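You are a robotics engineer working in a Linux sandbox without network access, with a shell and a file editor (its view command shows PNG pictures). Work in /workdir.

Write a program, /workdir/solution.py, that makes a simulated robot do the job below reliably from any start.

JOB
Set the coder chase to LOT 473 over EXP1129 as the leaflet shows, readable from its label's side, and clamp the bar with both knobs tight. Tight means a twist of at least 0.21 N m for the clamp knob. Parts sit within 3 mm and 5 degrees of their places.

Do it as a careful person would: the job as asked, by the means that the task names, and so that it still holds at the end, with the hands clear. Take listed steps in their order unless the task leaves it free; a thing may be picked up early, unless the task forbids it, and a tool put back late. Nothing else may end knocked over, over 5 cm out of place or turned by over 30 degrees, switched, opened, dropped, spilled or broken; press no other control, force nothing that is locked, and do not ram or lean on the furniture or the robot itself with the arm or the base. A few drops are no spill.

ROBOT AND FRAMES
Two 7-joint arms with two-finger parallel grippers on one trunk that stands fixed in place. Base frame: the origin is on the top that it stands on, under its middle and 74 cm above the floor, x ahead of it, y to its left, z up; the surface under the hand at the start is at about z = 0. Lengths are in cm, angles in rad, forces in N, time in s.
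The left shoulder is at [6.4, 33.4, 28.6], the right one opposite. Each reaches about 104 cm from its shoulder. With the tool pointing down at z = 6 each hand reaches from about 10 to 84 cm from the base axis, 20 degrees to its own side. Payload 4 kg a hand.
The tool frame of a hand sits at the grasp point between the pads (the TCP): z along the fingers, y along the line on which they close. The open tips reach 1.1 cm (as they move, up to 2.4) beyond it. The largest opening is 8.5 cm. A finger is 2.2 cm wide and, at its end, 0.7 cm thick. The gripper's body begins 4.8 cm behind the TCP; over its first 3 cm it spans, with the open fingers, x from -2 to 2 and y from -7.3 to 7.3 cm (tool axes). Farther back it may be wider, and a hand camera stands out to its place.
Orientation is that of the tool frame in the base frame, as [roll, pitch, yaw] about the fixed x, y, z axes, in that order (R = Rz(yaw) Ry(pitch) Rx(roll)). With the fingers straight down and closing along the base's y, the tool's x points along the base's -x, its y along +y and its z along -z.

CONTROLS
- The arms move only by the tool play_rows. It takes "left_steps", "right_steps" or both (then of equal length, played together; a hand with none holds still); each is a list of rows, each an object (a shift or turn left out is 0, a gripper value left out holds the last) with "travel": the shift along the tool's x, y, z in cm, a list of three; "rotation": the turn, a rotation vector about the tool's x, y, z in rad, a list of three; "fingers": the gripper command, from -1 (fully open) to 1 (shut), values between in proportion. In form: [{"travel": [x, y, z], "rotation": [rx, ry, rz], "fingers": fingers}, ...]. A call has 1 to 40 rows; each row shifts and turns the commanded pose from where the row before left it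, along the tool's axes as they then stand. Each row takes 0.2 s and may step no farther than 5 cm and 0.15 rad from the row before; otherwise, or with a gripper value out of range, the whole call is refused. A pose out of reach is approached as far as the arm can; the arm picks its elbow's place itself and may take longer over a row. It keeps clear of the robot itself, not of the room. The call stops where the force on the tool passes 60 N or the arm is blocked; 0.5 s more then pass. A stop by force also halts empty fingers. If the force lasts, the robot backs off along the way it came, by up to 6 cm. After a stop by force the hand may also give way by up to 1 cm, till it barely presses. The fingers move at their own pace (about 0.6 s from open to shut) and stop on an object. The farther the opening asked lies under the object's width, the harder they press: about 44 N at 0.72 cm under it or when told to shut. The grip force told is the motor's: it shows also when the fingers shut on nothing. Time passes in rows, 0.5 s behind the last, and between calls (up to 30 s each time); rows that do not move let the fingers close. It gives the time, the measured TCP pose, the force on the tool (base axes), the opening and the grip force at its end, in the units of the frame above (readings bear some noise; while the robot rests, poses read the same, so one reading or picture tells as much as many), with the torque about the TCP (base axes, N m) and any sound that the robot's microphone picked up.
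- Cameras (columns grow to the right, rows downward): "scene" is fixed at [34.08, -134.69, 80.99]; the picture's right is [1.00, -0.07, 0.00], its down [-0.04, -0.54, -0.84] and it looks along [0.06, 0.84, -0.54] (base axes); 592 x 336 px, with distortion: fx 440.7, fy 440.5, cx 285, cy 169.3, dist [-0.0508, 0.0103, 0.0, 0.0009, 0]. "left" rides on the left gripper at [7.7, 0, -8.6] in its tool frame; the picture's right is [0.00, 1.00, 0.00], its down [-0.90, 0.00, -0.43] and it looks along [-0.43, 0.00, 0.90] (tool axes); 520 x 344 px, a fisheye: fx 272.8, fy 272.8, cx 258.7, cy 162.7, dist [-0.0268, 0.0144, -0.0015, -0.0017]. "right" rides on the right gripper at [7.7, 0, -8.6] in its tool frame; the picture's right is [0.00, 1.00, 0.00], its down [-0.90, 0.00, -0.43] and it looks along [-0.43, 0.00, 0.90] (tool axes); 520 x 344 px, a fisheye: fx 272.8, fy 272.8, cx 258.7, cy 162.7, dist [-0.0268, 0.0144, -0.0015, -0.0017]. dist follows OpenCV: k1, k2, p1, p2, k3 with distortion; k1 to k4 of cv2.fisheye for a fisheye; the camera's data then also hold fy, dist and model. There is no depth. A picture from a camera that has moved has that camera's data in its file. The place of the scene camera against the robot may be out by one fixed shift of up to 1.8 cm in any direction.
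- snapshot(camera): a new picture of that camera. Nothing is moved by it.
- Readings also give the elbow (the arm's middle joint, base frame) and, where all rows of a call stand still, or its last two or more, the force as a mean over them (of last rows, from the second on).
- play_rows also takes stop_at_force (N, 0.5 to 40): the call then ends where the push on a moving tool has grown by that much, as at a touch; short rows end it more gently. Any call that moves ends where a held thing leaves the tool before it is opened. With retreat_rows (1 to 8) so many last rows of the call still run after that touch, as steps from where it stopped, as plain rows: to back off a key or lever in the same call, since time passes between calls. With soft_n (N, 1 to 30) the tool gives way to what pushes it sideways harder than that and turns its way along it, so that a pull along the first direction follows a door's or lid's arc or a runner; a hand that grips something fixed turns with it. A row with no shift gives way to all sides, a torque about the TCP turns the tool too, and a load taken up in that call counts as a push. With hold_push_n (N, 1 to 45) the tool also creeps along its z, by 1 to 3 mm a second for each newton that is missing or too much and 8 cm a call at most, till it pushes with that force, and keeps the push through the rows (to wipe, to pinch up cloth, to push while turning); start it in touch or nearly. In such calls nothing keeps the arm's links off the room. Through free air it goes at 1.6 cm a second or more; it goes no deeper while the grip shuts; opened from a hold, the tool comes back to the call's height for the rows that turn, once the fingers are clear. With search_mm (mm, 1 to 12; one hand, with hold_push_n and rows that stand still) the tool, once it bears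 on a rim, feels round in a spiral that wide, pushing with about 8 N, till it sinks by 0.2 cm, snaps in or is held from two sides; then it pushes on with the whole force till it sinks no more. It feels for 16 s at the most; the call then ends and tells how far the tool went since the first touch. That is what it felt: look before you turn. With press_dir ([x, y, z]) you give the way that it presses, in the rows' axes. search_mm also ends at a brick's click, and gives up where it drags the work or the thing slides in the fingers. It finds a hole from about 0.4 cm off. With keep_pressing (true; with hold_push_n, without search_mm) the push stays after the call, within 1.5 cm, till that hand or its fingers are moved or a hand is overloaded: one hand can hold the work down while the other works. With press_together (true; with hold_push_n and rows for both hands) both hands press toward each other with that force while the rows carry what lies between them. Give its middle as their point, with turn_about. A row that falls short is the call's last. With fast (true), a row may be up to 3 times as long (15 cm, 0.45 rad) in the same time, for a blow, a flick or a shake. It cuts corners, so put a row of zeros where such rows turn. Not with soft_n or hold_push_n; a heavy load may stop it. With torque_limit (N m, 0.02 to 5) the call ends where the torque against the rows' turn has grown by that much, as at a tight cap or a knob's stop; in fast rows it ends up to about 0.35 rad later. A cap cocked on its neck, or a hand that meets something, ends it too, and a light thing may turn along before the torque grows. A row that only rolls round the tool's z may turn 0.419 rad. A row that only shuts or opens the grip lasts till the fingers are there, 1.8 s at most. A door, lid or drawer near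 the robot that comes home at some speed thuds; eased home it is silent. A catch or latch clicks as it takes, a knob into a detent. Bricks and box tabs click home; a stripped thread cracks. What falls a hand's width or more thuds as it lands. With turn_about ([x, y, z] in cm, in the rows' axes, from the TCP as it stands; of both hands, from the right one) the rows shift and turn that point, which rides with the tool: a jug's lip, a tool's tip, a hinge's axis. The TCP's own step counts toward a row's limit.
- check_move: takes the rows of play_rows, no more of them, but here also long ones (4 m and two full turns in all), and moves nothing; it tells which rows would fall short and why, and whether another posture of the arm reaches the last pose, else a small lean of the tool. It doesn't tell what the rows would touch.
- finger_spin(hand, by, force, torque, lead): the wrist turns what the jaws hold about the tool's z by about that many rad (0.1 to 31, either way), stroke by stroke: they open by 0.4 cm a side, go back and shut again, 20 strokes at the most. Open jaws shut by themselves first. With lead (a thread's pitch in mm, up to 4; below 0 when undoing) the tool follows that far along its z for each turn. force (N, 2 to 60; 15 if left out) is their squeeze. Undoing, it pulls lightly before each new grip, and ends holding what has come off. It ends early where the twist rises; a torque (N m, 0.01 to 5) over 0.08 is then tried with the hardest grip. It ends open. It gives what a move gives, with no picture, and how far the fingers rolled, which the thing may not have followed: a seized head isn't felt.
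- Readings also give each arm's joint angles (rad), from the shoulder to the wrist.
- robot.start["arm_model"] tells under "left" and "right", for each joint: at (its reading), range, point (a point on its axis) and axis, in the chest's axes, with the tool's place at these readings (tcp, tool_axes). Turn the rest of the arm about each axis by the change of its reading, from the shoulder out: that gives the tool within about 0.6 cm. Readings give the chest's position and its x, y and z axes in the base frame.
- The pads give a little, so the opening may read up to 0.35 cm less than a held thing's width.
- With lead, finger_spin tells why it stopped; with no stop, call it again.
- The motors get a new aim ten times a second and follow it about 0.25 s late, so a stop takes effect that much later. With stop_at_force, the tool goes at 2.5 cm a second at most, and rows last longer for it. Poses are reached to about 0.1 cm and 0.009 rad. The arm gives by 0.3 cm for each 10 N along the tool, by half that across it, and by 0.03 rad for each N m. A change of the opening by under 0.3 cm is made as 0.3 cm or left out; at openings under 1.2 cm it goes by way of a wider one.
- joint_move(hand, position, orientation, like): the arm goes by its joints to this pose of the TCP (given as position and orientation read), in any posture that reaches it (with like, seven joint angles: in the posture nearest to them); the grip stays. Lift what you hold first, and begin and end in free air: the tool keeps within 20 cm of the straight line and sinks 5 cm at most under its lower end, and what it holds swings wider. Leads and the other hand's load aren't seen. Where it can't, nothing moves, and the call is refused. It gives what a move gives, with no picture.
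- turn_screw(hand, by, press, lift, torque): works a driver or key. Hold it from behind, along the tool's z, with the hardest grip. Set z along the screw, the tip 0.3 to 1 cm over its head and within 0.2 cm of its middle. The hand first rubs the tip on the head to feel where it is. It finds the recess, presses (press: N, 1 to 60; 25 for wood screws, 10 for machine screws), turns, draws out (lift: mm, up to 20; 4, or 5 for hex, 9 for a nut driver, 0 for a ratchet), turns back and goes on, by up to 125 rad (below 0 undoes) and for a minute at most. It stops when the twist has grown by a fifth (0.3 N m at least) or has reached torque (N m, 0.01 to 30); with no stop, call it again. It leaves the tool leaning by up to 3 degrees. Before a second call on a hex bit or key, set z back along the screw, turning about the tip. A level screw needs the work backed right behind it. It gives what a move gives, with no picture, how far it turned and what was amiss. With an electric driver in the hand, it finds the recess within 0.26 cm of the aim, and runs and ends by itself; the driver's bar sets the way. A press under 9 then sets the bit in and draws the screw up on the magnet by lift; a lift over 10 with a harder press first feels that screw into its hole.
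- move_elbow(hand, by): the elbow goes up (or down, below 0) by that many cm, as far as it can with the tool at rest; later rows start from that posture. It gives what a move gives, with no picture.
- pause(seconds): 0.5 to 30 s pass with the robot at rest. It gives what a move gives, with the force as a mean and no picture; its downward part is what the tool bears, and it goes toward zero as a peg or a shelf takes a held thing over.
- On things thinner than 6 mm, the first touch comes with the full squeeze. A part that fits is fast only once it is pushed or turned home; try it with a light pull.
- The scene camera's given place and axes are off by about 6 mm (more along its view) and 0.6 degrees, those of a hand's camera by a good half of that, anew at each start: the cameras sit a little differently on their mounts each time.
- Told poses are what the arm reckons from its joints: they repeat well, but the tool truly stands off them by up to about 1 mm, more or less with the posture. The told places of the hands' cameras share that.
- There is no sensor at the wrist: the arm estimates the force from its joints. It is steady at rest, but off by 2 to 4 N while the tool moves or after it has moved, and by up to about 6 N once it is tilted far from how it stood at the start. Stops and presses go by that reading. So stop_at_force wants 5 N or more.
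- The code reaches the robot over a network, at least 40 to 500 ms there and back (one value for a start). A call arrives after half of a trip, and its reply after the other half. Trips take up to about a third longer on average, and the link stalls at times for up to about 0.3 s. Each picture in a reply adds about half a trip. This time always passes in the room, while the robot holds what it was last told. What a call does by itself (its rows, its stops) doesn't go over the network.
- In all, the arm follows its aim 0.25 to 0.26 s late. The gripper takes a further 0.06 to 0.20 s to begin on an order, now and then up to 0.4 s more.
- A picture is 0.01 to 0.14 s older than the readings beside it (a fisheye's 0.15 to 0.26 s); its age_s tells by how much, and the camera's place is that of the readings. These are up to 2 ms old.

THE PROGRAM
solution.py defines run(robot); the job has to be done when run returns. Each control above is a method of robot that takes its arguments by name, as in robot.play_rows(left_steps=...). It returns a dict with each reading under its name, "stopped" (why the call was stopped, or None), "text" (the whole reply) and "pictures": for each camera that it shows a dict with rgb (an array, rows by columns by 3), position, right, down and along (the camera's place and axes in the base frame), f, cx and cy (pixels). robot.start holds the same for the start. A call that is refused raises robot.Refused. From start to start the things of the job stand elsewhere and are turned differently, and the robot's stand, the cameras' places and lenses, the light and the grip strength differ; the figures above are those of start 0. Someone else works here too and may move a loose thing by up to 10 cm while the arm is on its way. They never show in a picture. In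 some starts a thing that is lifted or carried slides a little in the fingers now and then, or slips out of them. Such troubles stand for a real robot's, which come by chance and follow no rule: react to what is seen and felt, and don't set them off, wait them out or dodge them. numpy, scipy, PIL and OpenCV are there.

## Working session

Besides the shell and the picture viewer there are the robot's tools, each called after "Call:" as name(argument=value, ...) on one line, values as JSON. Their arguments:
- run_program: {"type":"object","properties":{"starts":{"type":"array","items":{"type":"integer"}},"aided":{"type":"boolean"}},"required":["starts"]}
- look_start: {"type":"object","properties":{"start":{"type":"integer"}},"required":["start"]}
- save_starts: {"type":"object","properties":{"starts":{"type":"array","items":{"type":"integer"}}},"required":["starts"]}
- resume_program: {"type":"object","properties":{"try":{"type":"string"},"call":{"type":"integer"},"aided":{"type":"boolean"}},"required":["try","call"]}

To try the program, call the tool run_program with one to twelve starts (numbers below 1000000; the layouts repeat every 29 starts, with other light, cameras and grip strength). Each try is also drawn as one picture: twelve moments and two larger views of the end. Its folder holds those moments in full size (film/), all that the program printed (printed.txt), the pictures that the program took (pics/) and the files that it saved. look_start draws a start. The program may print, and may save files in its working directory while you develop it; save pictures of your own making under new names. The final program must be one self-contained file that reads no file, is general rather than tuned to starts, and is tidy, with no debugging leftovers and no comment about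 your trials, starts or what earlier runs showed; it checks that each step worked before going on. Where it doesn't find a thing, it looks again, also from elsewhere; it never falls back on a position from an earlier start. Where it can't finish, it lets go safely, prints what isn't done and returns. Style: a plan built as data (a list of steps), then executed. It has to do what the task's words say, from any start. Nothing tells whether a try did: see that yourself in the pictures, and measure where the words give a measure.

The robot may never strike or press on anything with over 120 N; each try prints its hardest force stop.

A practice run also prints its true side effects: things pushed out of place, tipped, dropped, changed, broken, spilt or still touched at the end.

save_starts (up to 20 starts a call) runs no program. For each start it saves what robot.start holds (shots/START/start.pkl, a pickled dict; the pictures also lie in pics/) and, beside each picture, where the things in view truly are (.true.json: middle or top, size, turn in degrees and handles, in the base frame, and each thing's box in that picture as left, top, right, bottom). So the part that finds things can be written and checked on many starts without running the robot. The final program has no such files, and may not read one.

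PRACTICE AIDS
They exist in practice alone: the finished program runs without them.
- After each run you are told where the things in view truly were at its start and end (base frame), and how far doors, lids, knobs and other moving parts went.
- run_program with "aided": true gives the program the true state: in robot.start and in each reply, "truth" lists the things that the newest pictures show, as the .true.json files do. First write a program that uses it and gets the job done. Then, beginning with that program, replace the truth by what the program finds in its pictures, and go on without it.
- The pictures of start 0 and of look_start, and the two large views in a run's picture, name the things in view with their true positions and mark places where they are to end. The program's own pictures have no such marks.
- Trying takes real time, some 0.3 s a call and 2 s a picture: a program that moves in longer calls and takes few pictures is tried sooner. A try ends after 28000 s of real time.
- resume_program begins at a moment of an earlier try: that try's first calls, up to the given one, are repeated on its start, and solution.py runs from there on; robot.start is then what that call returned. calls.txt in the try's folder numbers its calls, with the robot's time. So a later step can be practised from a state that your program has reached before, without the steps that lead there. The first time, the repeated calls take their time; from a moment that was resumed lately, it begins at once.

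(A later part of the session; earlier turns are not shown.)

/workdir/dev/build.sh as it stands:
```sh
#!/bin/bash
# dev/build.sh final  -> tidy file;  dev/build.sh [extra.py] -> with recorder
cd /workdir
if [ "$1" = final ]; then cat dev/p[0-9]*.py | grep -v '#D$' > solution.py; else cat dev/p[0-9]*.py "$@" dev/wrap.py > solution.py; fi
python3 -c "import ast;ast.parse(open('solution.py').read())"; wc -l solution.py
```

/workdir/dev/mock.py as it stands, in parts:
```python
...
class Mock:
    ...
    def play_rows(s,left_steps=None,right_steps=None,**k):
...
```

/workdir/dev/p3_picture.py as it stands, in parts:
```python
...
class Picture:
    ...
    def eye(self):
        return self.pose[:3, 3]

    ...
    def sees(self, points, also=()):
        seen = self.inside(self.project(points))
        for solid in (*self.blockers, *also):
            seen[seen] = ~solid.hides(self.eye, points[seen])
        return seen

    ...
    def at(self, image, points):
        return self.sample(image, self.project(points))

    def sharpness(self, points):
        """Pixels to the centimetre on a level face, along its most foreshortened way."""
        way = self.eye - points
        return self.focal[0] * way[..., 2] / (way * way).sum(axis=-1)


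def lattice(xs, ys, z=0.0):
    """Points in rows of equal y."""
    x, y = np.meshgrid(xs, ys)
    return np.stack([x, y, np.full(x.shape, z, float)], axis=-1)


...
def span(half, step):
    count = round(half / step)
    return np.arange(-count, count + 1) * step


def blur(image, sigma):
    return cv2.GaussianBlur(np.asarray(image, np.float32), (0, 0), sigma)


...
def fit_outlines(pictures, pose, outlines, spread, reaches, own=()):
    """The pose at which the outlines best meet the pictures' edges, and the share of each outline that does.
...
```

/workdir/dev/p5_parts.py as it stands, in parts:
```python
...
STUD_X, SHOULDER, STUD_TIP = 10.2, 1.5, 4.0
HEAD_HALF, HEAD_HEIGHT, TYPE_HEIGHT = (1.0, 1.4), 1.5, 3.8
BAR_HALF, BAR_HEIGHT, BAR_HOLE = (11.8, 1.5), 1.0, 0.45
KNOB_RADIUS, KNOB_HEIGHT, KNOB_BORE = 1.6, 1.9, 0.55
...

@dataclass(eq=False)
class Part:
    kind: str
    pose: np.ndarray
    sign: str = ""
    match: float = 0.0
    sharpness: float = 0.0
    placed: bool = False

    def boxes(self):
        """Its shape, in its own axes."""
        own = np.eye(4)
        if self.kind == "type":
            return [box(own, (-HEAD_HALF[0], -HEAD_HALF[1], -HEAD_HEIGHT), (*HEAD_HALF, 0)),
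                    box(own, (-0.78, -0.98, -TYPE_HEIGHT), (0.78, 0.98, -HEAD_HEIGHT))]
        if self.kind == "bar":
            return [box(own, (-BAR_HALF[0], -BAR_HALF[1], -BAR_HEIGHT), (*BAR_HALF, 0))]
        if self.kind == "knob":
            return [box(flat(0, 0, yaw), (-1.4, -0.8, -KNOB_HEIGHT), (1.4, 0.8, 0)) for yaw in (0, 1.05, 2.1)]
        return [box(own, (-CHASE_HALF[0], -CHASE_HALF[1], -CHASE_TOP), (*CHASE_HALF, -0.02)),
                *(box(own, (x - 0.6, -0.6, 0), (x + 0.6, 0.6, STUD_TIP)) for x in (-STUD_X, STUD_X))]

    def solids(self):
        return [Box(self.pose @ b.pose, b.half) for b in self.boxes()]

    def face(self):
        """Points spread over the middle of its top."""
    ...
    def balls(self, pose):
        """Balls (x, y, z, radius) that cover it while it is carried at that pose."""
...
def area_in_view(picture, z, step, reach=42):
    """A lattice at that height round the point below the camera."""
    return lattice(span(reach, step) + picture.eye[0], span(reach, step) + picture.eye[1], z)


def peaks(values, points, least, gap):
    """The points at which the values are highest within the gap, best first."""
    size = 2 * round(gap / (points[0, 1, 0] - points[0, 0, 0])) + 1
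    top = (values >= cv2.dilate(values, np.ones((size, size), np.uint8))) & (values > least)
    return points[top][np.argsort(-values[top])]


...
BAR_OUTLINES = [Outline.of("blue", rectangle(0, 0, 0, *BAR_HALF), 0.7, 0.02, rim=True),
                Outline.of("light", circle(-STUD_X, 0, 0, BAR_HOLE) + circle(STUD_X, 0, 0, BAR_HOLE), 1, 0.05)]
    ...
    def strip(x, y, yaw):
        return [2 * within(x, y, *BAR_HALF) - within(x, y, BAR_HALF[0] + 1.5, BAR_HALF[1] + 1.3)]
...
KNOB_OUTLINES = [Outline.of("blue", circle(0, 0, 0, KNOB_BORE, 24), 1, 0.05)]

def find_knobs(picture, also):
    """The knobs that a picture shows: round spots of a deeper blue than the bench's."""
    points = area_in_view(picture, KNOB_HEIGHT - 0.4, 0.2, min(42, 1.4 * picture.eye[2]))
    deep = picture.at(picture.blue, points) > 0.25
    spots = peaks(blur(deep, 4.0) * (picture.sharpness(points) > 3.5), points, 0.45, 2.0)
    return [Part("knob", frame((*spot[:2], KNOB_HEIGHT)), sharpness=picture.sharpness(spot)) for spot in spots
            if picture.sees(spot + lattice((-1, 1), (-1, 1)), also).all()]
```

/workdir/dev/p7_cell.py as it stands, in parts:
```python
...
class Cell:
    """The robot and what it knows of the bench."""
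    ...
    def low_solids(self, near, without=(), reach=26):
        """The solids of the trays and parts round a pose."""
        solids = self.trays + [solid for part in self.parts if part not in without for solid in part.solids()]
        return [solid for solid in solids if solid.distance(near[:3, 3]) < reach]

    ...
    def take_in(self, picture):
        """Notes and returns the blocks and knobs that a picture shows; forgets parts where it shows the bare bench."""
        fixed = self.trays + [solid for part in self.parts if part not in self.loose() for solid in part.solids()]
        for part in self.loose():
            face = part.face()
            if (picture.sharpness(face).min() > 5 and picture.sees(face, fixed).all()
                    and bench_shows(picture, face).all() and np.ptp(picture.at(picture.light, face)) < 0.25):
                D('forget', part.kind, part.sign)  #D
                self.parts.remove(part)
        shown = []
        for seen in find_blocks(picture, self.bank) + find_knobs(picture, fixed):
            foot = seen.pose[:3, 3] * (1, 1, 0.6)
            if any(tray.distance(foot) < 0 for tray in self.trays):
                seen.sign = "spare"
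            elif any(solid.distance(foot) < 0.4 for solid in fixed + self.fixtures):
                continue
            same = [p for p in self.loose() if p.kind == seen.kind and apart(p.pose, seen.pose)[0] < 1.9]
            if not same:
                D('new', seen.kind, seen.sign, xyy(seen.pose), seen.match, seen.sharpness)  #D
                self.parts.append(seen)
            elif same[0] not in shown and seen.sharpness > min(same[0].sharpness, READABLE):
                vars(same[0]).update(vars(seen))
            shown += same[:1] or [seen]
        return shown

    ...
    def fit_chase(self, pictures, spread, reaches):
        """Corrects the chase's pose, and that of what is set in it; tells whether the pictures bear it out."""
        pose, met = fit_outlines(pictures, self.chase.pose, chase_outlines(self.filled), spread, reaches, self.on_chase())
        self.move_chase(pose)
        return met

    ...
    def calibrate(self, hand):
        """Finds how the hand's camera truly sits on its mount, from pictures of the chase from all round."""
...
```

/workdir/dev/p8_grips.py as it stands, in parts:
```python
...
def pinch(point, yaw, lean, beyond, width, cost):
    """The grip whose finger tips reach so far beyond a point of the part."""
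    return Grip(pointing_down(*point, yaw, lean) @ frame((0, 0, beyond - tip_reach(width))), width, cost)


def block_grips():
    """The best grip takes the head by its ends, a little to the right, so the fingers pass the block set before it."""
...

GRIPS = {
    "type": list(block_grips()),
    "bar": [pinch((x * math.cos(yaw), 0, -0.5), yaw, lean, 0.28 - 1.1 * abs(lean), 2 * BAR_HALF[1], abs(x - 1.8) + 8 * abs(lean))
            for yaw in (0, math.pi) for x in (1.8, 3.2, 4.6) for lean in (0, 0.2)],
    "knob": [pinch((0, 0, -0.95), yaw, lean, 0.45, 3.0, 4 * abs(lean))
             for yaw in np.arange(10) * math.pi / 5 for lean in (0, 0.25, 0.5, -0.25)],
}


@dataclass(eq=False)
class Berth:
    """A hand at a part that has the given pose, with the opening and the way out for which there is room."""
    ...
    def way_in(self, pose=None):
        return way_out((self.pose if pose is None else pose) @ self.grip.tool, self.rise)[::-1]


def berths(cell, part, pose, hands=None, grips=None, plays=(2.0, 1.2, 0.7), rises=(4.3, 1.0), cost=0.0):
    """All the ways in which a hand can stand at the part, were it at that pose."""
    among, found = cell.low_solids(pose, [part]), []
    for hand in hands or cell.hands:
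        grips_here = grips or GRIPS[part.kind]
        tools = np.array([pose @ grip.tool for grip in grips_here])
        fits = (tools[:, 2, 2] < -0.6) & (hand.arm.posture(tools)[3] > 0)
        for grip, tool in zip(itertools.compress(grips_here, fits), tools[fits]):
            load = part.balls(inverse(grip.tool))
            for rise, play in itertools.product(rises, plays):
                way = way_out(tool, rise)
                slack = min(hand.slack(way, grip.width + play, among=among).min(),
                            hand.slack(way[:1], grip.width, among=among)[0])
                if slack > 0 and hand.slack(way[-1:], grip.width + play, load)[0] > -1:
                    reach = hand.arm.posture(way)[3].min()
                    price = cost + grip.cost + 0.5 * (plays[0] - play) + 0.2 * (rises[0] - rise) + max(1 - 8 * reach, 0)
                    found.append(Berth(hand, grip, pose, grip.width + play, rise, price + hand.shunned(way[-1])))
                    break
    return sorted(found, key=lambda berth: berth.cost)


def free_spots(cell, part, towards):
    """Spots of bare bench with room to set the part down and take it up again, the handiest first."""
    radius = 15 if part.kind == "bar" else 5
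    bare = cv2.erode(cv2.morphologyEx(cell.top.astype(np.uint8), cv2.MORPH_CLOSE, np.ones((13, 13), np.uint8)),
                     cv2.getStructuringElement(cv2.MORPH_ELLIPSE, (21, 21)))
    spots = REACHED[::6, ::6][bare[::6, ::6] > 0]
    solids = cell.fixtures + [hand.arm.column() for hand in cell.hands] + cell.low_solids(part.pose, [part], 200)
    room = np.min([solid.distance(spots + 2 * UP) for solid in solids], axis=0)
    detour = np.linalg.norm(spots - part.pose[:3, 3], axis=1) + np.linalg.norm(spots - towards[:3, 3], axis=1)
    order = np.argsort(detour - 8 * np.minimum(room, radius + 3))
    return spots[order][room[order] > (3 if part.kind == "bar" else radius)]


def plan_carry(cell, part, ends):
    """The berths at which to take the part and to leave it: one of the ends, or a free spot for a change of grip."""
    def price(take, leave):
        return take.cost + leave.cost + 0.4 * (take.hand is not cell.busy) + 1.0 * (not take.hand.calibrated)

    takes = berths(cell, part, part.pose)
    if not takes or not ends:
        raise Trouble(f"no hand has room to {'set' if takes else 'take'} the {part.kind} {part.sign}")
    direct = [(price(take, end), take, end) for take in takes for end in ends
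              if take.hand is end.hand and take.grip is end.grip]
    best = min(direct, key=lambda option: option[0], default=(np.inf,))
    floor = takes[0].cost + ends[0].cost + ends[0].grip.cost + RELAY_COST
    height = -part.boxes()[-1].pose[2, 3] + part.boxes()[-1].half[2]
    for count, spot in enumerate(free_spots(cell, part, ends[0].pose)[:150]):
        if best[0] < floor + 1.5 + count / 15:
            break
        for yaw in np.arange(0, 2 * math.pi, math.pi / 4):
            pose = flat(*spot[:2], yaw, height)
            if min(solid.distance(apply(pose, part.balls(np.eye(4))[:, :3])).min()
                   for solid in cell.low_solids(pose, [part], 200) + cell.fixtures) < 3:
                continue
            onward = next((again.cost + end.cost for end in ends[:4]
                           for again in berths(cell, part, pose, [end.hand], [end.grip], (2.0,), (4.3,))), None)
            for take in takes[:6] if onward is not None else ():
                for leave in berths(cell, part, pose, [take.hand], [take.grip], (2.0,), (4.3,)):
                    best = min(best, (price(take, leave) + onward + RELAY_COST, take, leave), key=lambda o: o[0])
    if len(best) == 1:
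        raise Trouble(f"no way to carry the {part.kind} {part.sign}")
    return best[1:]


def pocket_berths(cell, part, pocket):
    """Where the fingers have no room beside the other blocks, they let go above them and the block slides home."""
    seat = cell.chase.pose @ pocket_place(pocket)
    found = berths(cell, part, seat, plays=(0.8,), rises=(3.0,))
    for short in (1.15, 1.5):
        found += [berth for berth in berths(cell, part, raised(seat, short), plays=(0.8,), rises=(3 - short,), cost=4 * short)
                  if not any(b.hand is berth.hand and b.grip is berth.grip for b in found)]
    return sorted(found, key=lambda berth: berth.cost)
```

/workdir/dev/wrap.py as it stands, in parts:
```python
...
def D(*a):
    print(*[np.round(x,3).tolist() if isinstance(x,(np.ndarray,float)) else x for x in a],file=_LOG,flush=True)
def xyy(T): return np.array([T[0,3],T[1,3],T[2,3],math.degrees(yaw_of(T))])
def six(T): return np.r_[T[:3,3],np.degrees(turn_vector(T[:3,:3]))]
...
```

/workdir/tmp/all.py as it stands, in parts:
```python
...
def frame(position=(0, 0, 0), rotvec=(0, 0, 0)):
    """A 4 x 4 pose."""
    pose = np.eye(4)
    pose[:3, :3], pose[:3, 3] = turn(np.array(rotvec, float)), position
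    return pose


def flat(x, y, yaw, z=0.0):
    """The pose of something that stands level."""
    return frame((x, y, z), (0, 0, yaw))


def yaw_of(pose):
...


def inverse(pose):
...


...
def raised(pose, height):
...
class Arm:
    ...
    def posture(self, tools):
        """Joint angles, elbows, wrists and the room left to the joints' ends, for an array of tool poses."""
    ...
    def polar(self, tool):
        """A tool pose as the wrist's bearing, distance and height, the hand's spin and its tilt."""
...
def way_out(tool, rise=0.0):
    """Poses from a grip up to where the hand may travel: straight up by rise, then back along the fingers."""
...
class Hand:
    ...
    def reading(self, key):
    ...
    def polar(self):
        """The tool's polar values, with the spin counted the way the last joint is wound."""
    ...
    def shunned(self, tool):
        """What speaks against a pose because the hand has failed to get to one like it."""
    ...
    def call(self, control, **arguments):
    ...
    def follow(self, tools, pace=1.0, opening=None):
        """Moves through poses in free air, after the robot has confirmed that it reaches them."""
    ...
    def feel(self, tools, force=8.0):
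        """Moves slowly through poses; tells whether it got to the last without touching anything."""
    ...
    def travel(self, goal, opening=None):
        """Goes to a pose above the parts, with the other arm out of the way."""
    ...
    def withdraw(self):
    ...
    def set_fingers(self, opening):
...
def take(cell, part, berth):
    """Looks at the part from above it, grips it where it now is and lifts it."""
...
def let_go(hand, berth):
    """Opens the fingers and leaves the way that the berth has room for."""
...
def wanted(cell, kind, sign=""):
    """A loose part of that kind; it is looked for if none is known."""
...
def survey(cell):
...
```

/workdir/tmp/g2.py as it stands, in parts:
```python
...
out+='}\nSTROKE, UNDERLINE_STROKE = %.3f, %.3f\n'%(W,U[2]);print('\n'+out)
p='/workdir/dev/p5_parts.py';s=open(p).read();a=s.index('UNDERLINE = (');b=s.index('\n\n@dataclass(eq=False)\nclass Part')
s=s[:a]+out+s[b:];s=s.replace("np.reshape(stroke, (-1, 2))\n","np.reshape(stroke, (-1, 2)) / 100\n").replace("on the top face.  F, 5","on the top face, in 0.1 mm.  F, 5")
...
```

```bash
cd /workdir; python3 - <<'E'
p='dev/p5_parts.py';s=open(p).read()
s=s.replace("BAR_HALF, BAR_HEIGHT, BAR_HOLE = (11.8, 1.5), 1.0, 0.45","BAR_HALF, BAR_HEIGHT, BAR_HOLE = (11.8, 1.5), 1.0, 0.4")
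s=s.replace('''    placed: bool = False

''','''    placed: bool = False
    look: np.ndarray = None

    def __str__(self):
        return f"the {self.kind} {self.sign}".strip()

    def likes(self, pose):
        """The poses at which it is just as it is at the given one."""
        count = {"type": 1, "bar": 2, "knob": 12}[self.kind]
        return [pose @ flat(0, 0, 2 * math.pi * i / count) for i in range(count)]

''')
a=s.index('def find_knobs(')
s=s[:a]+'''def find_knobs(picture, also):
    """The knobs that a picture shows: round spots of a deeper blue than the bench's, with a brass bore."""
    points = area_in_view(picture, KNOB_HEIGHT - 0.4, 0.2, min(42, 1.4 * picture.eye[2]))
    deep = picture.at(picture.blue, points) > 0.25
    knobs = []
    for spot in peaks(blur(deep, 4.0) * (picture.sharpness(points) > 3.5), points, 0.45, 2.0):
        if picture.sees(spot + lattice((-1, 1), (-1, 1)), also).all():
            top = lattice(span(2, 0.1), span(2, 0.1), 0.4) + spot
            blue = picture.at(picture.blue, top)
            core = (blur(blue, 8.0) - blur(blue, 3.0)) * (np.linalg.norm(top - spot, axis=-1) < 1.3)
            pose, met = fit_outlines([picture], frame(top.reshape(-1, 3)[core.argmax()]), KNOB_OUTLINES,
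                                     (0.3, 0.3, 0, 0, 0, 0), (0.3, 0.15))
            knobs.append(Part("knob", pose, "", met[0], picture.sharpness(spot)))
    return knobs
'''
open(p,'w').write(s)

p='dev/p8_grips.py';s=open(p).read()
a=s.index('GRIPS = {');b=s.index('@dataclass(eq=False)\nclass Berth')
s=s[:a]+'''GRIPS = {
    "type": list(block_grips()),
    "bar": [pinch((x, 0, -0.5), 0, lean, 0.28 - 1.1 * abs(lean), 2 * BAR_HALF[1], abs(x - 1.8) + 8 * abs(lean))
            for x in (1.8, 3.2, 4.6) for lean in (0, 0.2)],
    "knob": [pinch((0, 0, -0.95), 0, lean, 0.3, 3.0, 4 * abs(lean)) for lean in (0, 0.25, 0.5, -0.25)],
}


'''+s[b:]
a=s.index('def berths(');b=s.index('def free_spots(')
s=s[:a]+'''def berths(cell, part, poses, hands=None, grips=None, plays=(2.0, 1.2, 0.7), rises=(4.3, 1.0), cost=0.0):
    """All the ways in which a hand can stand at the part, were it at one of these poses."""
    among, found = cell.low_solids(poses[0], [part]), []
    for hand, pose, grip in itertools.product(hands or cell.hands, poses, grips or GRIPS[part.kind]):
        tool, load = pose @ grip.tool, part.balls(inverse(grip.tool))
        if tool[2, 2] > -0.6 or hand.arm.posture(tool[None])[3][0] < 0:
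            continue
        for rise, play in itertools.product(rises, plays):
            way = way_out(tool, rise)
            slack = min(hand.slack(way, grip.width + play, among=among).min(),
                        hand.slack(way[:1], grip.width, among=among)[0])
            if slack > 0 and hand.slack(way[-1:], grip.width + play, load)[0] > -1:
                reach = hand.arm.posture(way)[3].min()
                price = cost + grip.cost + 0.5 * (plays[0] - play) + 0.2 * (rises[0] - rise) + max(1 - 8 * reach, 0)
                found.append(Berth(hand, grip, pose, grip.width + play, rise, price + hand.shunned(way[-1])))
                break
    return sorted(found, key=lambda berth: berth.cost)


'''+s[b:]
s=s.replace("takes = berths(cell, part, part.pose)","takes = berths(cell, part, part.likes(part.pose))")
s=s.replace("berths(cell, part, pose, [end.hand]","berths(cell, part, part.likes(pose), [end.hand]").replace("berths(cell, part, pose, [take.hand]","berths(cell, part, [pose], [take.hand]")
s=s.replace("berths(cell, part, seat, plays","berths(cell, part, [seat], plays").replace("berths(cell, part, raised(seat, short), plays","berths(cell, part, [raised(seat, short)], plays")
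s=s.replace('''        return take.cost + leave.cost + 0.4 * (take.hand is not cell.busy) + 1.0 * (not take.hand.calibrated)
''','''        spin = abs(take.hand.arm.polar(take.way_in()[0])[3] - leave.hand.arm.polar(leave.way_in()[0])[3])
        return (take.cost + leave.cost + 0.4 * (take.hand is not cell.busy) + 1.0 * (not take.hand.calibrated)
                + 0.05 * spin)
''')
open(p,'w').write(s)

p='dev/p7_cell.py';s=open(p).read()
s=s.replace('''                vars(same[0]).update(vars(seen))
''','''                if seen.kind == "knob":
                    seen.pose[:3, :3] = same[0].pose[:3, :3]
                vars(same[0]).update(vars(seen))
''')
open(p,'w').write(s)
E
cat > dev/ex6.py <<'E'


def T(r): D('   TEXT', r["text"].split("\n")[0][:400], '|', [l for l in r["text"].split("\n")[1:] if not any(k in l for k in('position','orientation','elbow','joint','chest','left_' if H.name=='right' else 'right_'))])


def grab(cell, part, berth, fit):
    hand = berth.hand
    part.pose = berth.pose
    hand.travel(berth.way_in()[0], berth.opening)
    picture = hand.picture()
    part.pose = fit(picture, part.pose, (1.0, 0.5, 0.25, 0.15))
    way = berth.way_in(part.pose)
    hand.follow(way[:6], 0.6)
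    hand.feel(way[6:])
    hand.set_fingers(0)
    D('gripped', hand.opening, hand.reading("gripper_force"))
    picture = hand.picture()
    part.pose = fit(picture, part.pose, (0.3, 0.15))
    hand.load, hand.held_at = part, inverse(picture.tool) @ part.pose
    D('held', six(hand.held_at @ berth.grip.tool))
    hand.follow(way[::-1][1:], 0.5)
    T(hand.call("pause", seconds=1))
    hand.picture()


def run(robot):
    global H
    cell = Cell(robot)
    survey(cell)
    def fitbar(picture, pose, reaches, spread=(1, 1, 0, 0, 0, 0.1)):
        new, met = fit_outlines([picture], pose, BAR_OUTLINES, spread, reaches)
        D('barfit', six(inverse(pose) @ new), np.array(met), xyy(new)); return new
    def fitknob(picture, pose, reaches, spread=(0.5, 0.5, 0, 0, 0, 0)):
        cell.take_in(picture)
        new, met = fit_outlines([picture], part.pose, KNOB_OUTLINES, spread, reaches[-2:])
        D('knobfit', six(inverse(pose) @ new), np.array(met), xyy(new)); return new
    def fitchase(picture):
        before = cell.chase.pose
        picture.blockers += Part(part.kind, picture.tool @ H.held_at).solids()
        met = cell.fit_chase([picture], (0.3, 0.3, 0.02, 0.001, 0.001, 0.02), (0.5, 0.25, 0.15))
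        D('chase', six(inverse(before) @ cell.chase.pose), np.array(met))
    part = next(p for p in cell.parts if p.kind == "bar")
    seat = lambda: cell.chase.pose @ frame((0, 0, SHOULDER + BAR_HEIGHT))
    a, b = plan_carry(cell, part, berths(cell, part, part.likes(seat()), rises=(3.3,)))
    H = hand = a.hand
    cell.calibrate(hand)
    grab(cell, part, a, fitbar)
    flip = inverse(b.pose) @ seat(); flip = flat(0, 0, round(yaw_of(flip) / math.pi) * math.pi)
    hand.travel(b.way_in()[0])
    picture = hand.picture()
    fitbar(picture, picture.tool @ hand.held_at, (0.3, 0.15), (0.3, 0.05, 0.3, 0.005, 0.05, 0.01))
    fitchase(picture)
    goal = seat() @ flip @ inverse(hand.held_at)
    way = way_out(goal, b.rise)[::-1]
    hand.follow(way[:9], 0.5)
    D('entry', six(inverse(way[8]) @ hand.tool))
    fitchase(hand.picture())
    hand.feel(way[9:])
    hand.picture()
    if (hand.tool - goal)[2, 3] > 0.5:
        T(hand.play([{}] * 2, hold_push_n=8, search_mm=4))
        D('searched', six(inverse(goal) @ hand.tool))
        hand.picture()
    let_go(hand, b)
    hand.picture()
    part.placed, part.pose = True, seat()
    for x in (-STUD_X, STUD_X):
        part = wanted(cell, "knob")
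        seat = lambda: cell.chase.pose @ frame((x, 0, STUD_TIP + KNOB_HEIGHT + 0.1))
        a, b = plan_carry(cell, part, berths(cell, part, part.likes(seat()), grips=GRIPS["knob"][:1], rises=(1.0,)))
        H = hand = a.hand
        if not hand.calibrated:
            cell.calibrate(hand)
        grab(cell, part, a, fitknob)
        hand.travel(b.way_in()[0])
        picture = hand.picture()
        fitchase(picture)
        pose = b.pose.copy(); pose[:3, 3] = seat()[:3, 3]
        goal = pose @ inverse(hand.held_at)
        hand.follow(way_out(goal, 1.0)[::-1][:-1], 0.5)
        hand.picture()
        hand.feel([raised(goal, -1.7)], 6)
        D('knob at', six(inverse(goal) @ hand.tool), hand.reading("joint angles"))
        hand.picture()
        if (hand.tool - goal)[2, 3] > -0.25 and x < 0:
            T(hand.play([{}] * 2, hold_push_n=5, search_mm=3))
            D('searched', six(inverse(goal) @ hand.tool))
        hand.load = None
        for by in (3, 6.3, 31, 31, 31):
            r = hand.call("finger_spin", hand=hand.name, by=by, force=25, torque=0.3, lead=1.25)
            T(r)
            D('spun', six(inverse(goal) @ hand.tool), hand.reading("joint angles"))
            hand.picture()
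            if r["stopped"]:
                break
        hand.set_fingers(5)
        hand.follow(way_out(hand.tool, 1.0)[1:], 0.5)
        hand.picture()
        part.placed, part.pose = True, raised(pose, -1.5)
    hand.withdraw()
E
dev/build.sh dev/ex6.py
```

```text
1711 solution.py
```

Call:
run_program(starts=[20])

```text
start 20: the program ran to its end; ended at 640 s after 187 calls; force stops 0; side effects: none; picture: runs/013_start20/film.png
truly, at the start (base frame, cm): coder chase middle [35.7, -26.5, 3.4], turned -45.0 degrees; letter l type block middle [64.1, -39.1, 1.9], turned 148.0 degrees; letter o type block middle [40.3, -2.8, 1.9], turned 43.0 degrees; letter t type block middle [29.4, -39.8, 1.9], turned 175.0 degrees; four type block middle [40.3, -9.8, 1.9], turned 68.0 degrees; seven type block middle [59.5, -36.0, 1.9], turned -161.0 degrees; three type block middle [21.0, 4.4, 1.9], turned 58.0 degrees; letter e type block middle [38.7, -61.5, 1.9], turned -15.0 degrees; letter x type block middle [24.8, -30.4, 1.9], turned 73.0 degrees; letter p type block middle [63.6, -50.8, 1.9], turned 96.0 degrees; one type block middle [29.6, 1.1, 1.9], turned -28.0 degrees; one type block middle [51.8, -25.4, 1.9], turned 65.0 degrees; two type block middle [17.2, -20.7, 1.9], turned -109.0 degrees; nine type block middle [64.3, -27.0, 1.9], turned -56.0 degrees; clamp bar middle [37.8, -16.0, 0.5], turned 135.0 degrees; clamp knob middle [33.4, -3.4, 1.0], turned -85.0 degrees
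truly, at the end (base frame, cm): coder chase middle [35.7, -26.5, 3.4], turned -45.0 degrees; letter l type block middle [64.1, -39.1, 1.9], turned 148.0 degrees; letter o type block middle [40.3, -2.8, 1.9], turned 43.0 degrees; letter t type block middle [29.4, -39.8, 1.9], turned 175.0 degrees; four type block middle [40.3, -9.8, 1.9], turned 68.0 degrees; seven type block middle [59.5, -36.0, 1.9], turned -161.0 degrees; three type block middle [21.0, 4.4, 1.9], turned 58.0 degrees; letter e type block middle [38.7, -61.5, 1.9], turned -15.0 degrees; letter x type block middle [24.8, -30.4, 1.9], turned 73.0 degrees; letter p type block middle [63.6, -50.8, 1.9], turned 96.0 degrees; one type block middle [29.6, 1.1, 1.9], turned -28.0 degrees; one type block middle [51.8, -25.4, 1.9], turned 65.0 degrees; two type block middle [17.2, -20.7, 1.9], turned -109.0 degrees; nine type block middle [64.3, -27.0, 1.9], turned -56.0 degrees; clamp bar middle [35.7, -26.6, 4.7], turned 135.0 degrees; clamp knob middle [28.5, -19.3, 6.1], turned -126.0 degrees
```

```bash
cd /workdir; cat runs/013_start20/log.txt | cut -c1-620 | grep -v "^new"
```

```text
# 5 snap scene
# 6 snap left
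# 9 snap left
# 12 snap left
# 13 snap right
# 16 snap right
# 19 snap right
chase [35.5, -26.5, 2.7, -44.0] 109.753 [np.float64(0.0), np.float64(0.04694289089920916)]
# 24 snap right
# 27 snap right
# 32 snap left
# 35 right row 11: the arm would meet the robot's body; short by 1.9 cm and 0.07 rad; no clear posture reaches the last pose from here; it does with the tool tur
# 36 right row 9: the arm would meet the robot's body; short by 0.7 cm and 0.017 rad; no clear posture reaches the last pose from here; it does with the tool tur
# 37 right row 11: the arm would meet the robot's body; short by 2.0 cm and 0.087 rad; no clear posture reaches the last pose from here)
# 38 right row 13: the arm would meet the robot's body; short by 1.5 cm and 0.052 rad; no clear posture reaches the last pose from here; it does with the tool tu
# 39 right row 11: the arm would meet the robot's body; short by 0.7 cm and 0.017 rad; no clear posture reaches the last pose from here)
# 42 snap right
# 45 snap right
# 48 move_elbow {'hand': 'right', 'by': 15} None 94.9
# 49 snap right
# 52 snap right
# 57 snap left
# 60 snap left
bar [38.0, -16.0, 1.0, 136.0] 114.39 Counter()
# 63 snap left
# 66 move_elbow {'hand': 'left', 'by': 15} None 124.6
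# 67 snap left
# 70 snap left
# 75 snap left
mount left [0.094, -0.077, -0.529, -0.09, 0.118, -0.324] [35.638, -26.556, 2.661, -0.018, 0.027, -44.866] 0.939
# 78 snap left
barfit [-0.195, -0.246, 0.0, 0.0, 0.0, -0.705] [1.0, 1.0] [37.689, -16.041, 1.0, -44.705]
# 81 play_rows {'stop_at_force': 8.0} None 144.3
feel [0.046, -0.014, 0.032, 0.091, -0.0, -0.014] [1.0, -0.5, -0.1]
gripped 2.95 40.3
# 83 snap left
barfit [-0.002, -0.018, 0.0, 0.0, 0.0, 0.024] [1.0, 1.0] [37.675, -16.053, 1.0, -44.681]
held [-0.006, 0.033, -0.001, 0.001, -0.143, 0.092]
# 86 pause {'seconds': 1} None 149.2
   TEXT time: 149.2 | ['left_contact_force: [1.6, 0.3, -1.3]', 'left_mean force: [1.7, 0.36, -1.28]', 'left_moment: [-0.2, 0.06, -0.04]', 'left_gripper_width: 2.95', 'left_gripper_force: 40.9']
# 87 snap left
# 90 snap left
barfit [-0.006, 0.001, 0.035, -0.002, -0.799, 0.028] [0.385, 0.5] [35.437, -26.444, 13.263, -44.028]
chase [0.004, -0.065, 0.012, 0.007, 0.001, 0.118] [0.875, 1.0, 1.0]
entry [0.046, 0.093, -0.026, -0.3, -0.124, -0.08]
# 93 snap left
chase [-0.02, 0.046, -0.02, 0.005, 0.024, 0.02] [0.685, 1.0, 1.0]
# 94 play_rows {'stop_at_force': 8.0} None 155.1
feel [0.011, -0.084, -0.037, 0.226, 0.162, 0.149] [0.5, -0.7, -1.2]
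# 95 snap left
# 99 snap left
# 102 snap left
knobfit [0.252, -0.052, 0.0, 0.0, 0.0, 0.0] [0.958] [33.326, -3.501, 1.9, -90.0]
# 105 play_rows {'stop_at_force': 8.0} None 166.6
feel [0.009, -0.044, -0.048, 0.091, 0.115, 0.126] [1.1, 0.2, -0.1]
gripped 2.99 40.8
# 107 snap left
knobfit [-0.061, -0.014, 0.0, 0.0, 0.0, 0.0] [0.833] [33.312, -3.44, 1.9, -90.0]
held [-0.062, 0.03, 0.079, -0.048, -0.138, -0.026]
# 110 pause {'seconds': 1} None 171.9
   TEXT time: 171.9 | ['left_contact_force: [1.2, 0.1, -0.5]', 'left_mean force: [1.08, 0.11, -0.55]', 'left_moment: [-0.04, 0.08, 0.01]', 'left_gripper_width: 2.99', 'left_gripper_force: 41.1']
# 111 snap left
# 114 snap left
chase [0.069, 0.063, 0.026, 0.011, -0.014, -0.084] [0.947, 1.0, 1.0]
# 117 snap left
# 118 play_rows {'stop_at_force': 6} stopped in row 3 (left hand): the force on the tool changed by as much as was asked; the commanded pose now lies on the row's line, as far along as the tool got 177.6
feel [-0.064, 0.034, -0.834, 0.019, -0.302, -0.018] [0.7, 0.8, 1.1]
knob at [-0.068, 0.034, 0.866, 0.019, -0.302, -0.018] [1.23, 0.82, 0.124, 1.333, -0.105, 0.995, 0.737]
# 119 snap left
# 120 finger_spin {'hand': 'left', 'by': 3, 'force': 25, 'torque': 0.3, 'lead': 1.25} None 195.6
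   TEXT time: 195.6 | ['left_contact_force: [1.9, -0.1, 1.0]', 'left_mean force: [2.01, 0.19, 1.37]', 'left_moment: [-0.05, 0.02, -0.18]', 'left_gripper_width: 4.57', 'left_gripper_force: 0.1', 'fingers rolled: 3.002', 'strokes: 3']
spun [-0.138, 0.001, 0.866, -0.082, 0.135, 51.949] [1.028, 0.838, -0.25, 1.332, 0.216, 0.998, 1.419]
# 121 snap left
# 122 finger_spin {'hand': 'left', 'by': 6.3, 'force': 25, 'torque': 0.3, 'lead': 1.25} None 229.4
   TEXT time: 229.4 | ['left_contact_force: [1.2, -0.3, 1.0]', 'left_mean force: [1.54, -0.61, 1.14]', 'left_moment: [0.0, 0.0, -0.08]', 'left_gripper_width: 4.54', 'left_gripper_force: 0.0', 'fingers rolled: 6.301', 'strokes: 4']
spun [-0.158, 0.006, 0.956, -0.521, 0.317, 53.153] [0.923, 0.876, -0.454, 1.319, 0.389, 1.037, 1.323]
# 123 snap left
# 124 finger_spin {'hand': 'left', 'by': 31, 'force': 25, 'torque': 0.3, 'lead': 1.25} None 293.2
   TEXT time: 293.2 | ['left_contact_force: [-0.1, 0.9, -0.4]', 'left_mean force: [-0.3, 0.95, -0.09]', 'left_moment: [-0.17, -0.25, -0.05]', 'left_gripper_width: 4.57', 'left_gripper_force: 0.0', 'fingers rolled: 14.312', 'strokes: 6']
spun [-0.057, 0.0, 1.116, -0.449, -0.504, 153.029] [0.744, 1.018, -0.904, 1.314, 0.812, 1.189, 2.794]
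# 125 snap left
# 126 finger_spin {'hand': 'left', 'by': 31, 'force': 25, 'torque': 0.3, 'lead': 1.25} None 354.0
   TEXT time: 354.0 | ['left_contact_force: [1.5, -0.1, 0.1]', 'left_mean force: [1.5, 0.08, 0.01]', 'left_moment: [-0.08, 0.15, -0.07]', 'left_gripper_width: 4.46', 'left_gripper_force: 0.1', 'fingers rolled: 12.566', 'strokes: 5']
spun [-0.161, 0.038, 1.266, -0.487, -0.655, 152.742] [0.738, 1.025, -0.916, 1.318, 0.827, 1.192, 2.777]
# 127 snap left
# 128 finger_spin {'hand': 'left', 'by': 31, 'force': 25, 'torque': 0.3, 'lead': 1.25} the twist at the wrist rose to the torque asked for 379.6
   TEXT time: 379.6 | ['left_contact_force: [0.3, -0.3, 0.3]', 'left_mean force: [0.16, -0.47, 0.37]', 'left_moment: [-0.02, -0.2, -0.08]', 'left_gripper_width: 4.43', 'left_gripper_force: 0.2', 'fingers rolled: 1.658', 'strokes: 3', 'stopped: the twist at the wrist rose to the torque asked for']
spun [-0.12, 0.037, 1.306, 0.155, -0.494, 29.776] [0.937, 0.878, -0.445, 1.326, 0.407, 1.028, 0.895]
# 129 snap left
# 133 snap left
# 138 snap right
# 141 snap right
# 146 move_elbow {'hand': 'right', 'by': 15} None 414.8
# 147 snap right
# 150 snap right
mount right [-0.085, 0.138, 0.49, 0.121, -0.047, 0.394] [35.661, -26.562, 2.703, -0.004, -0.031, -45.233] 0.865
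# 153 snap right
knobfit [0.126, -0.282, 0.0, 0.0, 0.0, 0.0] [0.958] [35.276, -47.038, 1.9, 0.0]
# 156 play_rows {'stop_at_force': 8.0} None 430.6
feel [-0.016, 0.092, -0.068, 0.32, 0.058, 0.401] [0.8, 0.2, 1.2]
gripped 3.1 40.7
# 158 snap right
knobfit [-0.03, -0.025, 0.0, 0.0, 0.0, 0.0] [1.0] [35.246, -47.062, 1.9, 0.0]
held [0.045, 0.021, 0.061, 0.138, 0.395, -0.432]
# 161 pause {'seconds': 1} None 435.7
   TEXT time: 435.7 | ['right_contact_force: [-1.2, -0.8, 1.0]', 'right_mean force: [-1.13, -0.73, 1.03]', 'right_moment: [-0.11, -0.09, -0.03]', 'right_gripper_width: 3.1', 'right_gripper_force: 41.1']
# 162 snap right
# 165 move_elbow {'hand': 'right', 'by': 15} None 439.3
# 166 snap right
chase [-0.063, 0.043, -0.003, -0.002, -0.015, -0.053] [0.877, 0.875, 0.375]
# 169 snap right
# 170 play_rows {'stop_at_force': 6} stopped in row 3 (right hand): the force on the tool changed by as much as was asked; the commanded pose now lies on the row's line, as far along as the tool got 442.8
feel [0.105, 0.12, -0.83, 0.21, 0.011, 0.146] [1.8, -0.1, 0.4]
knob at [0.118, 0.117, 0.87, 0.21, 0.011, 0.146] [-0.241, 0.503, -0.291, 2.054, 0.237, 0.625, 0.044]
# 171 snap right
# 172 finger_spin {'hand': 'right', 'by': 3, 'force': 25, 'torque': 0.3, 'lead': 1.25} None 451.9
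   TEXT time: 451.9 | ['right_contact_force: [1.3, -2.3, 0.6]', 'right_mean force: [1.36, -2.22, 0.79]', 'right_moment: [0.2, 0.22, -0.04]', 'right_gripper_width: 4.46', 'right_gripper_force: 0.0', 'fingers rolled: 3.002', 'strokes: 2']
spun [0.138, 0.081, 0.91, 0.197, -0.152, 171.861] [0.475, 0.546, 0.689, 2.084, -0.538, 0.696, -2.173]
# 173 snap right
# 174 finger_spin {'hand': 'right', 'by': 6.3, 'force': 25, 'torque': 0.3, 'lead': 1.25} None 484.3
   TEXT time: 484.3 | ['right_contact_force: [-0.9, -0.3, 0.8]', 'right_mean force: [-0.96, -0.39, 0.82]', 'right_moment: [-0.09, -0.08, -0.03]', 'right_gripper_width: 4.46', 'right_gripper_force: 0.0', 'fingers rolled: 6.301', 'strokes: 3']
spun [0.104, 0.133, 1.04, -0.381, -1.082, 172.89] [0.52, 0.578, 0.771, 2.077, -0.607, 0.74, -2.115]
# 175 snap right
# 176 finger_spin {'hand': 'right', 'by': 31, 'force': 25, 'torque': 0.3, 'lead': 1.25} None 546.6
   TEXT time: 546.6 | ['right_contact_force: [0.1, 1.1, 1.1]', 'right_mean force: [-0.24, 1.04, 0.89]', 'right_moment: [-0.25, 0.09, 0.03]', 'right_gripper_width: 4.46', 'right_gripper_force: 0.0', 'fingers rolled: 13.788', 'strokes: 5']
spun [0.125, 0.138, 1.2, 0.473, 1.009, -116.966] [0.716, 0.737, 1.131, 2.089, -0.88, 0.923, -3.054]
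# 177 snap right
# 178 finger_spin {'hand': 'right', 'by': 31, 'force': 25, 'torque': 0.3, 'lead': 1.25} None 606.3
   TEXT time: 606.3 | ['right_contact_force: [-0.9, 0.3, 0.2]', 'right_mean force: [-1.19, 0.29, 0.2]', 'right_moment: [-0.05, -0.06, -0.06]', 'right_gripper_width: 4.43', 'right_gripper_force: 0.2', 'fingers rolled: 12.566', 'strokes: 5']
spun [0.121, 0.157, 1.45, -0.502, 0.893, -116.563] [0.717, 0.73, 1.122, 2.105, -0.892, 0.894, -3.054]
# 179 snap right
# 180 finger_spin {'hand': 'right', 'by': 31, 'force': 25, 'torque': 0.3, 'lead': 1.25} the twist at the wrist rose to the torque asked for 632.8
   TEXT time: 632.8 | ['right_contact_force: [0.7, 0.8, -0.4]', 'right_mean force: [0.69, 0.98, -0.33]', 'right_moment: [-0.26, 0.24, -0.04]', 'right_gripper_width: 4.46', 'right_gripper_force: 0.2', 'fingers rolled: 2.461', 'strokes: 3', 'stopped: the twist at the wrist rose to the torque asked for']
spun [0.11, 0.123, 1.49, 1.218, -0.127, 154.268] [0.485, 0.562, 0.716, 2.101, -0.6, 0.681, -1.798]
# 181 snap right
# 185 snap right
real 478 cpu 30
```

View /workdir/runs/013_start20/film.png

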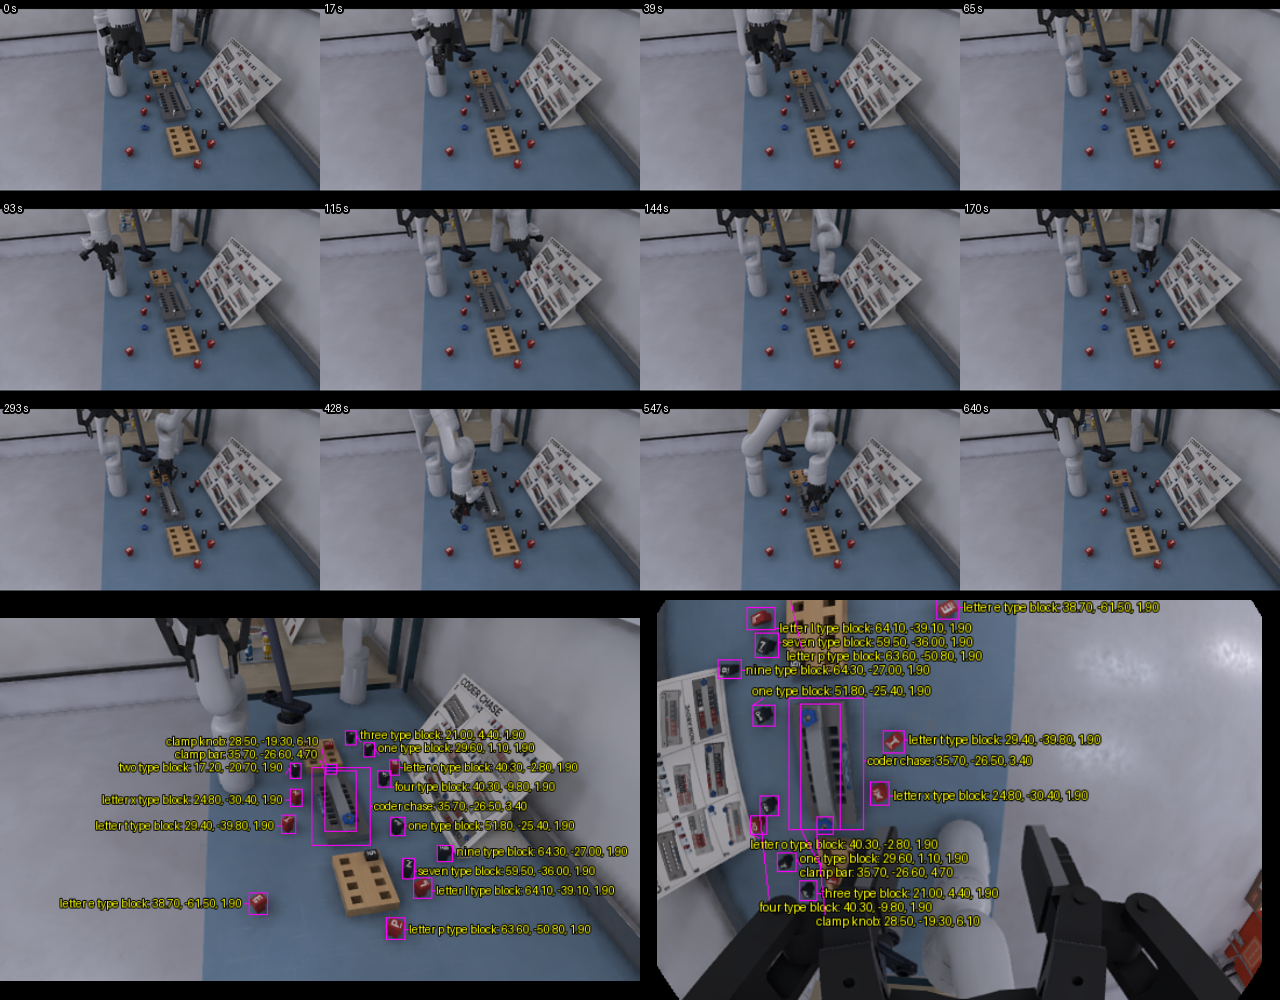

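```bash
cd /workdir; cat > solution.py <<'E'
import numpy as np
from scipy.spatial.transform import Rotation
def run(robot):
    y0=robot.start['left_orientation'][2]
    def show(n,r): print(n,r['time'],'yaw %.3f'%((y0-r['left_orientation'][2]+np.pi)%(2*np.pi)-np.pi),r['left_position'],'F',r['left_contact_force'],'M',r['left_moment'],'w',r['left_gripper_width'],r['left_gripper_force'],'J3 %.2f'%r['left_joint angles'][2],(r['stopped'] or '')[:150],r.get('sound',''))
    def play(n,rows,**k): r=robot.play_rows(left_steps=rows,**k);show(n,r);return r
    R=lambda a:{'rotation':[0,0,a]}
    play('back',[R(-.419)]*6)
    for i in range(4):
        play('shut',[{'fingers':1}])
        r=play('turn',[R(.21)]*6,torque_limit=.15)
        if r['stopped']: break
        play('open',[{'fingers':0.05}]+[R(-.419)]*3)
    play('rest',[{}]*3)
    for i in range(14):
        r=play('step',[R(.04),{},{}])
        if abs(r['left_moment'][2])>.7: break
    play('rest',[{}]*3)
    play('open',[{'fingers':0.05}])
    play('rest',[{}]*3)
    play('back',[R(-.419)]*3)
    play('shut',[{'fingers':1}])
    play('turn',[R(.05)]*12,torque_limit=.3)
    play('rest',[{}]*3)
    play('open',[{'fingers':0.05}])
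E
```

```text
(no output)
```

Call:
resume_program(try="013_start20", call=126)

```text
start 20: the program ran to its end; ended at 392 s after 29 calls; force stops 0; side effects: none; picture: runs/014_start20/film.png
truly, at the start (base frame, cm): coder chase middle [35.7, -26.5, 3.4], turned -45.0 degrees; letter l type block middle [64.1, -39.1, 1.9], turned 148.0 degrees; letter o type block middle [40.3, -2.8, 1.9], turned 43.0 degrees; letter t type block middle [29.4, -39.8, 1.9], turned 175.0 degrees; four type block middle [40.3, -9.8, 1.9], turned 68.0 degrees; seven type block middle [59.5, -36.0, 1.9], turned -161.0 degrees; three type block middle [21.0, 4.4, 1.9], turned 58.0 degrees; letter e type block middle [38.7, -61.5, 1.9], turned -15.0 degrees; letter x type block middle [24.8, -30.4, 1.9], turned 73.0 degrees; letter p type block middle [63.6, -50.8, 1.9], turned 96.0 degrees; one type block middle [29.6, 1.1, 1.9], turned -28.0 degrees; one type block middle [51.8, -25.4, 1.9], turned 65.0 degrees; two type block middle [17.2, -20.7, 1.9], turned -109.0 degrees; nine type block middle [64.3, -27.0, 1.9], turned -56.0 degrees; clamp bar middle [37.8, -16.0, 0.5], turned 135.0 degrees; clamp knob middle [33.4, -3.4, 1.0], turned -85.0 degrees
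truly, at the end (base frame, cm): coder chase middle [35.7, -26.5, 3.4], turned -45.0 degrees; letter l type block middle [64.1, -39.1, 1.9], turned 148.0 degrees; letter o type block middle [40.3, -2.8, 1.9], turned 43.0 degrees; letter t type block middle [29.4, -39.8, 1.9], turned 175.0 degrees; four type block middle [40.3, -9.8, 1.9], turned 68.0 degrees; seven type block middle [59.5, -36.0, 1.9], turned -161.0 degrees; three type block middle [21.0, 4.4, 1.9], turned 58.0 degrees; letter e type block middle [38.7, -61.5, 1.9], turned -15.0 degrees; letter x type block middle [24.8, -30.4, 1.9], turned 73.0 degrees; letter p type block middle [63.6, -50.8, 1.9], turned 96.0 degrees; one type block middle [29.6, 1.1, 1.9], turned -28.0 degrees; one type block middle [51.8, -25.4, 1.9], turned 65.0 degrees; two type block middle [17.2, -20.7, 1.9], turned -109.0 degrees; nine type block middle [64.3, -27.0, 1.9], turned -56.0 degrees; clamp bar middle [35.7, -26.5, 4.7], turned 135.0 degrees; clamp knob middle [28.5, -19.3, 6.1], turned -137.0 degrees
 0.3] M [-0.11, 0.13, 0.03] w 2.95 41.1 J3 1.18  
step 366.8 yaw -1.935 [28.55, -19.25, 8.64] F [0.9, -1.0, 0.9] M [-0.11, 0.14, 0.15] w 2.95 41.0 J3 1.18  
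step 367.9 yaw -1.894 [28.55, -19.26, 8.64] F [0.8, 0.8, 0.4] M [-0.45, 0.05, 0.23] w 2.95 40.6 J3 1.17  
step 369.1 yaw -1.854 [28.55, -19.26, 8.64] F [1.4, -0.6, -0.1] M [-0.28, -0.04, 0.25] w 2.95 40.6 J3 1.16  
step 370.3 yaw -1.815 [28.55, -19.26, 8.63] F [0.6, -1.5, 0.2] M [0.01, 0.05, 0.11] w 2.95 40.7 J3 1.17  
step 371.5 yaw -1.780 [28.55, -19.27, 8.63] F [0.9, -1.2, 0.6] M [-0.22, 0.0, 0.24] w 2.95 40.8 J3 1.16  
step 372.7 yaw -1.742 [28.55, -19.27, 8.62] F [0.3, -1.5, 1.4] M [0.26, 0.05, 0.01] w 2.95 41.1 J3 1.15  
step 373.9 yaw -1.700 [28.55, -19.28, 8.62] F [-0.7, -1.5, 0.8] M [0.21, -0.06, -0.01] w 2.95 40.5 J3 1.14  
step 375.0 yaw -1.660 [28.55, -19.28, 8.61] F [0.7, -1.7, 0.2] M [0.12, 0.11, 0.03] w 2.95 40.3 J3 1.13  
step 376.2 yaw -1.621 [28.58, -19.28, 8.61] F [-1.5, 0.1, 1.8] M [-0.07, -0.2, 0.35] w 2.95 40.9 J3 1.12  
step 377.4 yaw -1.585 [28.58, -19.28, 8.6] F [-0.4, 0.6, 0.8] M [-0.34, -0.1, 0.46] w 2.95 40.5 J3 1.11  
step 378.7 yaw -1.545 [28.58, -19.28, 8.6] F [-0.6, -1.2, 0.0] M [0.32, -0.09, 0.3] w 2.95 41.1 J3 1.12  
step 379.9 yaw -1.506 [28.58, -19.29, 8.6] F [-0.1, 0.4, 2.1] M [-0.11, -0.07, 0.58] w 2.99 40.6 J3 1.11  
step 381.1 yaw -1.467 [28.59, -19.29, 8.6] F [0.3, -2.4, 0.2] M [0.23, -0.19, 0.18] w 2.99 40.6 J3 1.10  
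step 382.3 yaw -1.424 [28.59, -19.29, 8.6] F [0.0, -1.0, 1.3] M [0.35, -0.14, 0.32] w 2.99 40.5 J3 1.09  
rest 383.5 yaw -1.419 [28.58, -19.29, 8.59] F [0.1, -0.4, 1.4] M [0.14, -0.05, 0.35] w 2.99 40.6 J3 1.09  
open 384.4 yaw -1.410 [28.57, -19.26, 8.63] F [0.4, -0.4, 0.6] M [0.03, -0.05, -0.15] w 4.07 0.0 J3 1.09  
rest 385.6 yaw -1.410 [28.57, -19.26, 8.62] F [0.8, -0.5, 0.6] M [0.05, 0.0, -0.14] w 4.07 0.1 J3 1.09  
back 387.6 yaw -2.668 [28.6, -19.23, 8.63] F [1.5, -0.9, 0.6] M [0.01, 0.07, 0.04] w 4.07 0.1 J3 1.32  
shut 388.6 yaw -2.670 [28.49, -19.21, 8.62] F [-1.9, 0.9, 2.7] M [0.12, 0.11, -0.02] w 2.99 40.8 J3 1.32  
turn 389.5 yaw -2.668 [28.49, -19.22, 8.62] F [0.7, -0.2, 1.2] M [0.09, 0.36, -0.01] w 2.99 40.0 J3 1.31 stopped in row 2 (left hand): the torque grew by the amount asked; the commanded pose is now the measured one 
rest 390.7 yaw -2.675 [28.49, -19.22, 8.61] F [0.5, -0.5, 2.1] M [0.04, 0.4, 0.16] w 2.99 41.0 J3 1.31  
open 391.6 yaw -2.667 [28.49, -19.22, 8.61] F [1.3, 0.6, 1.1] M [-0.12, 0.11, -0.01] w 4.07 0.1 J3 1.31
```

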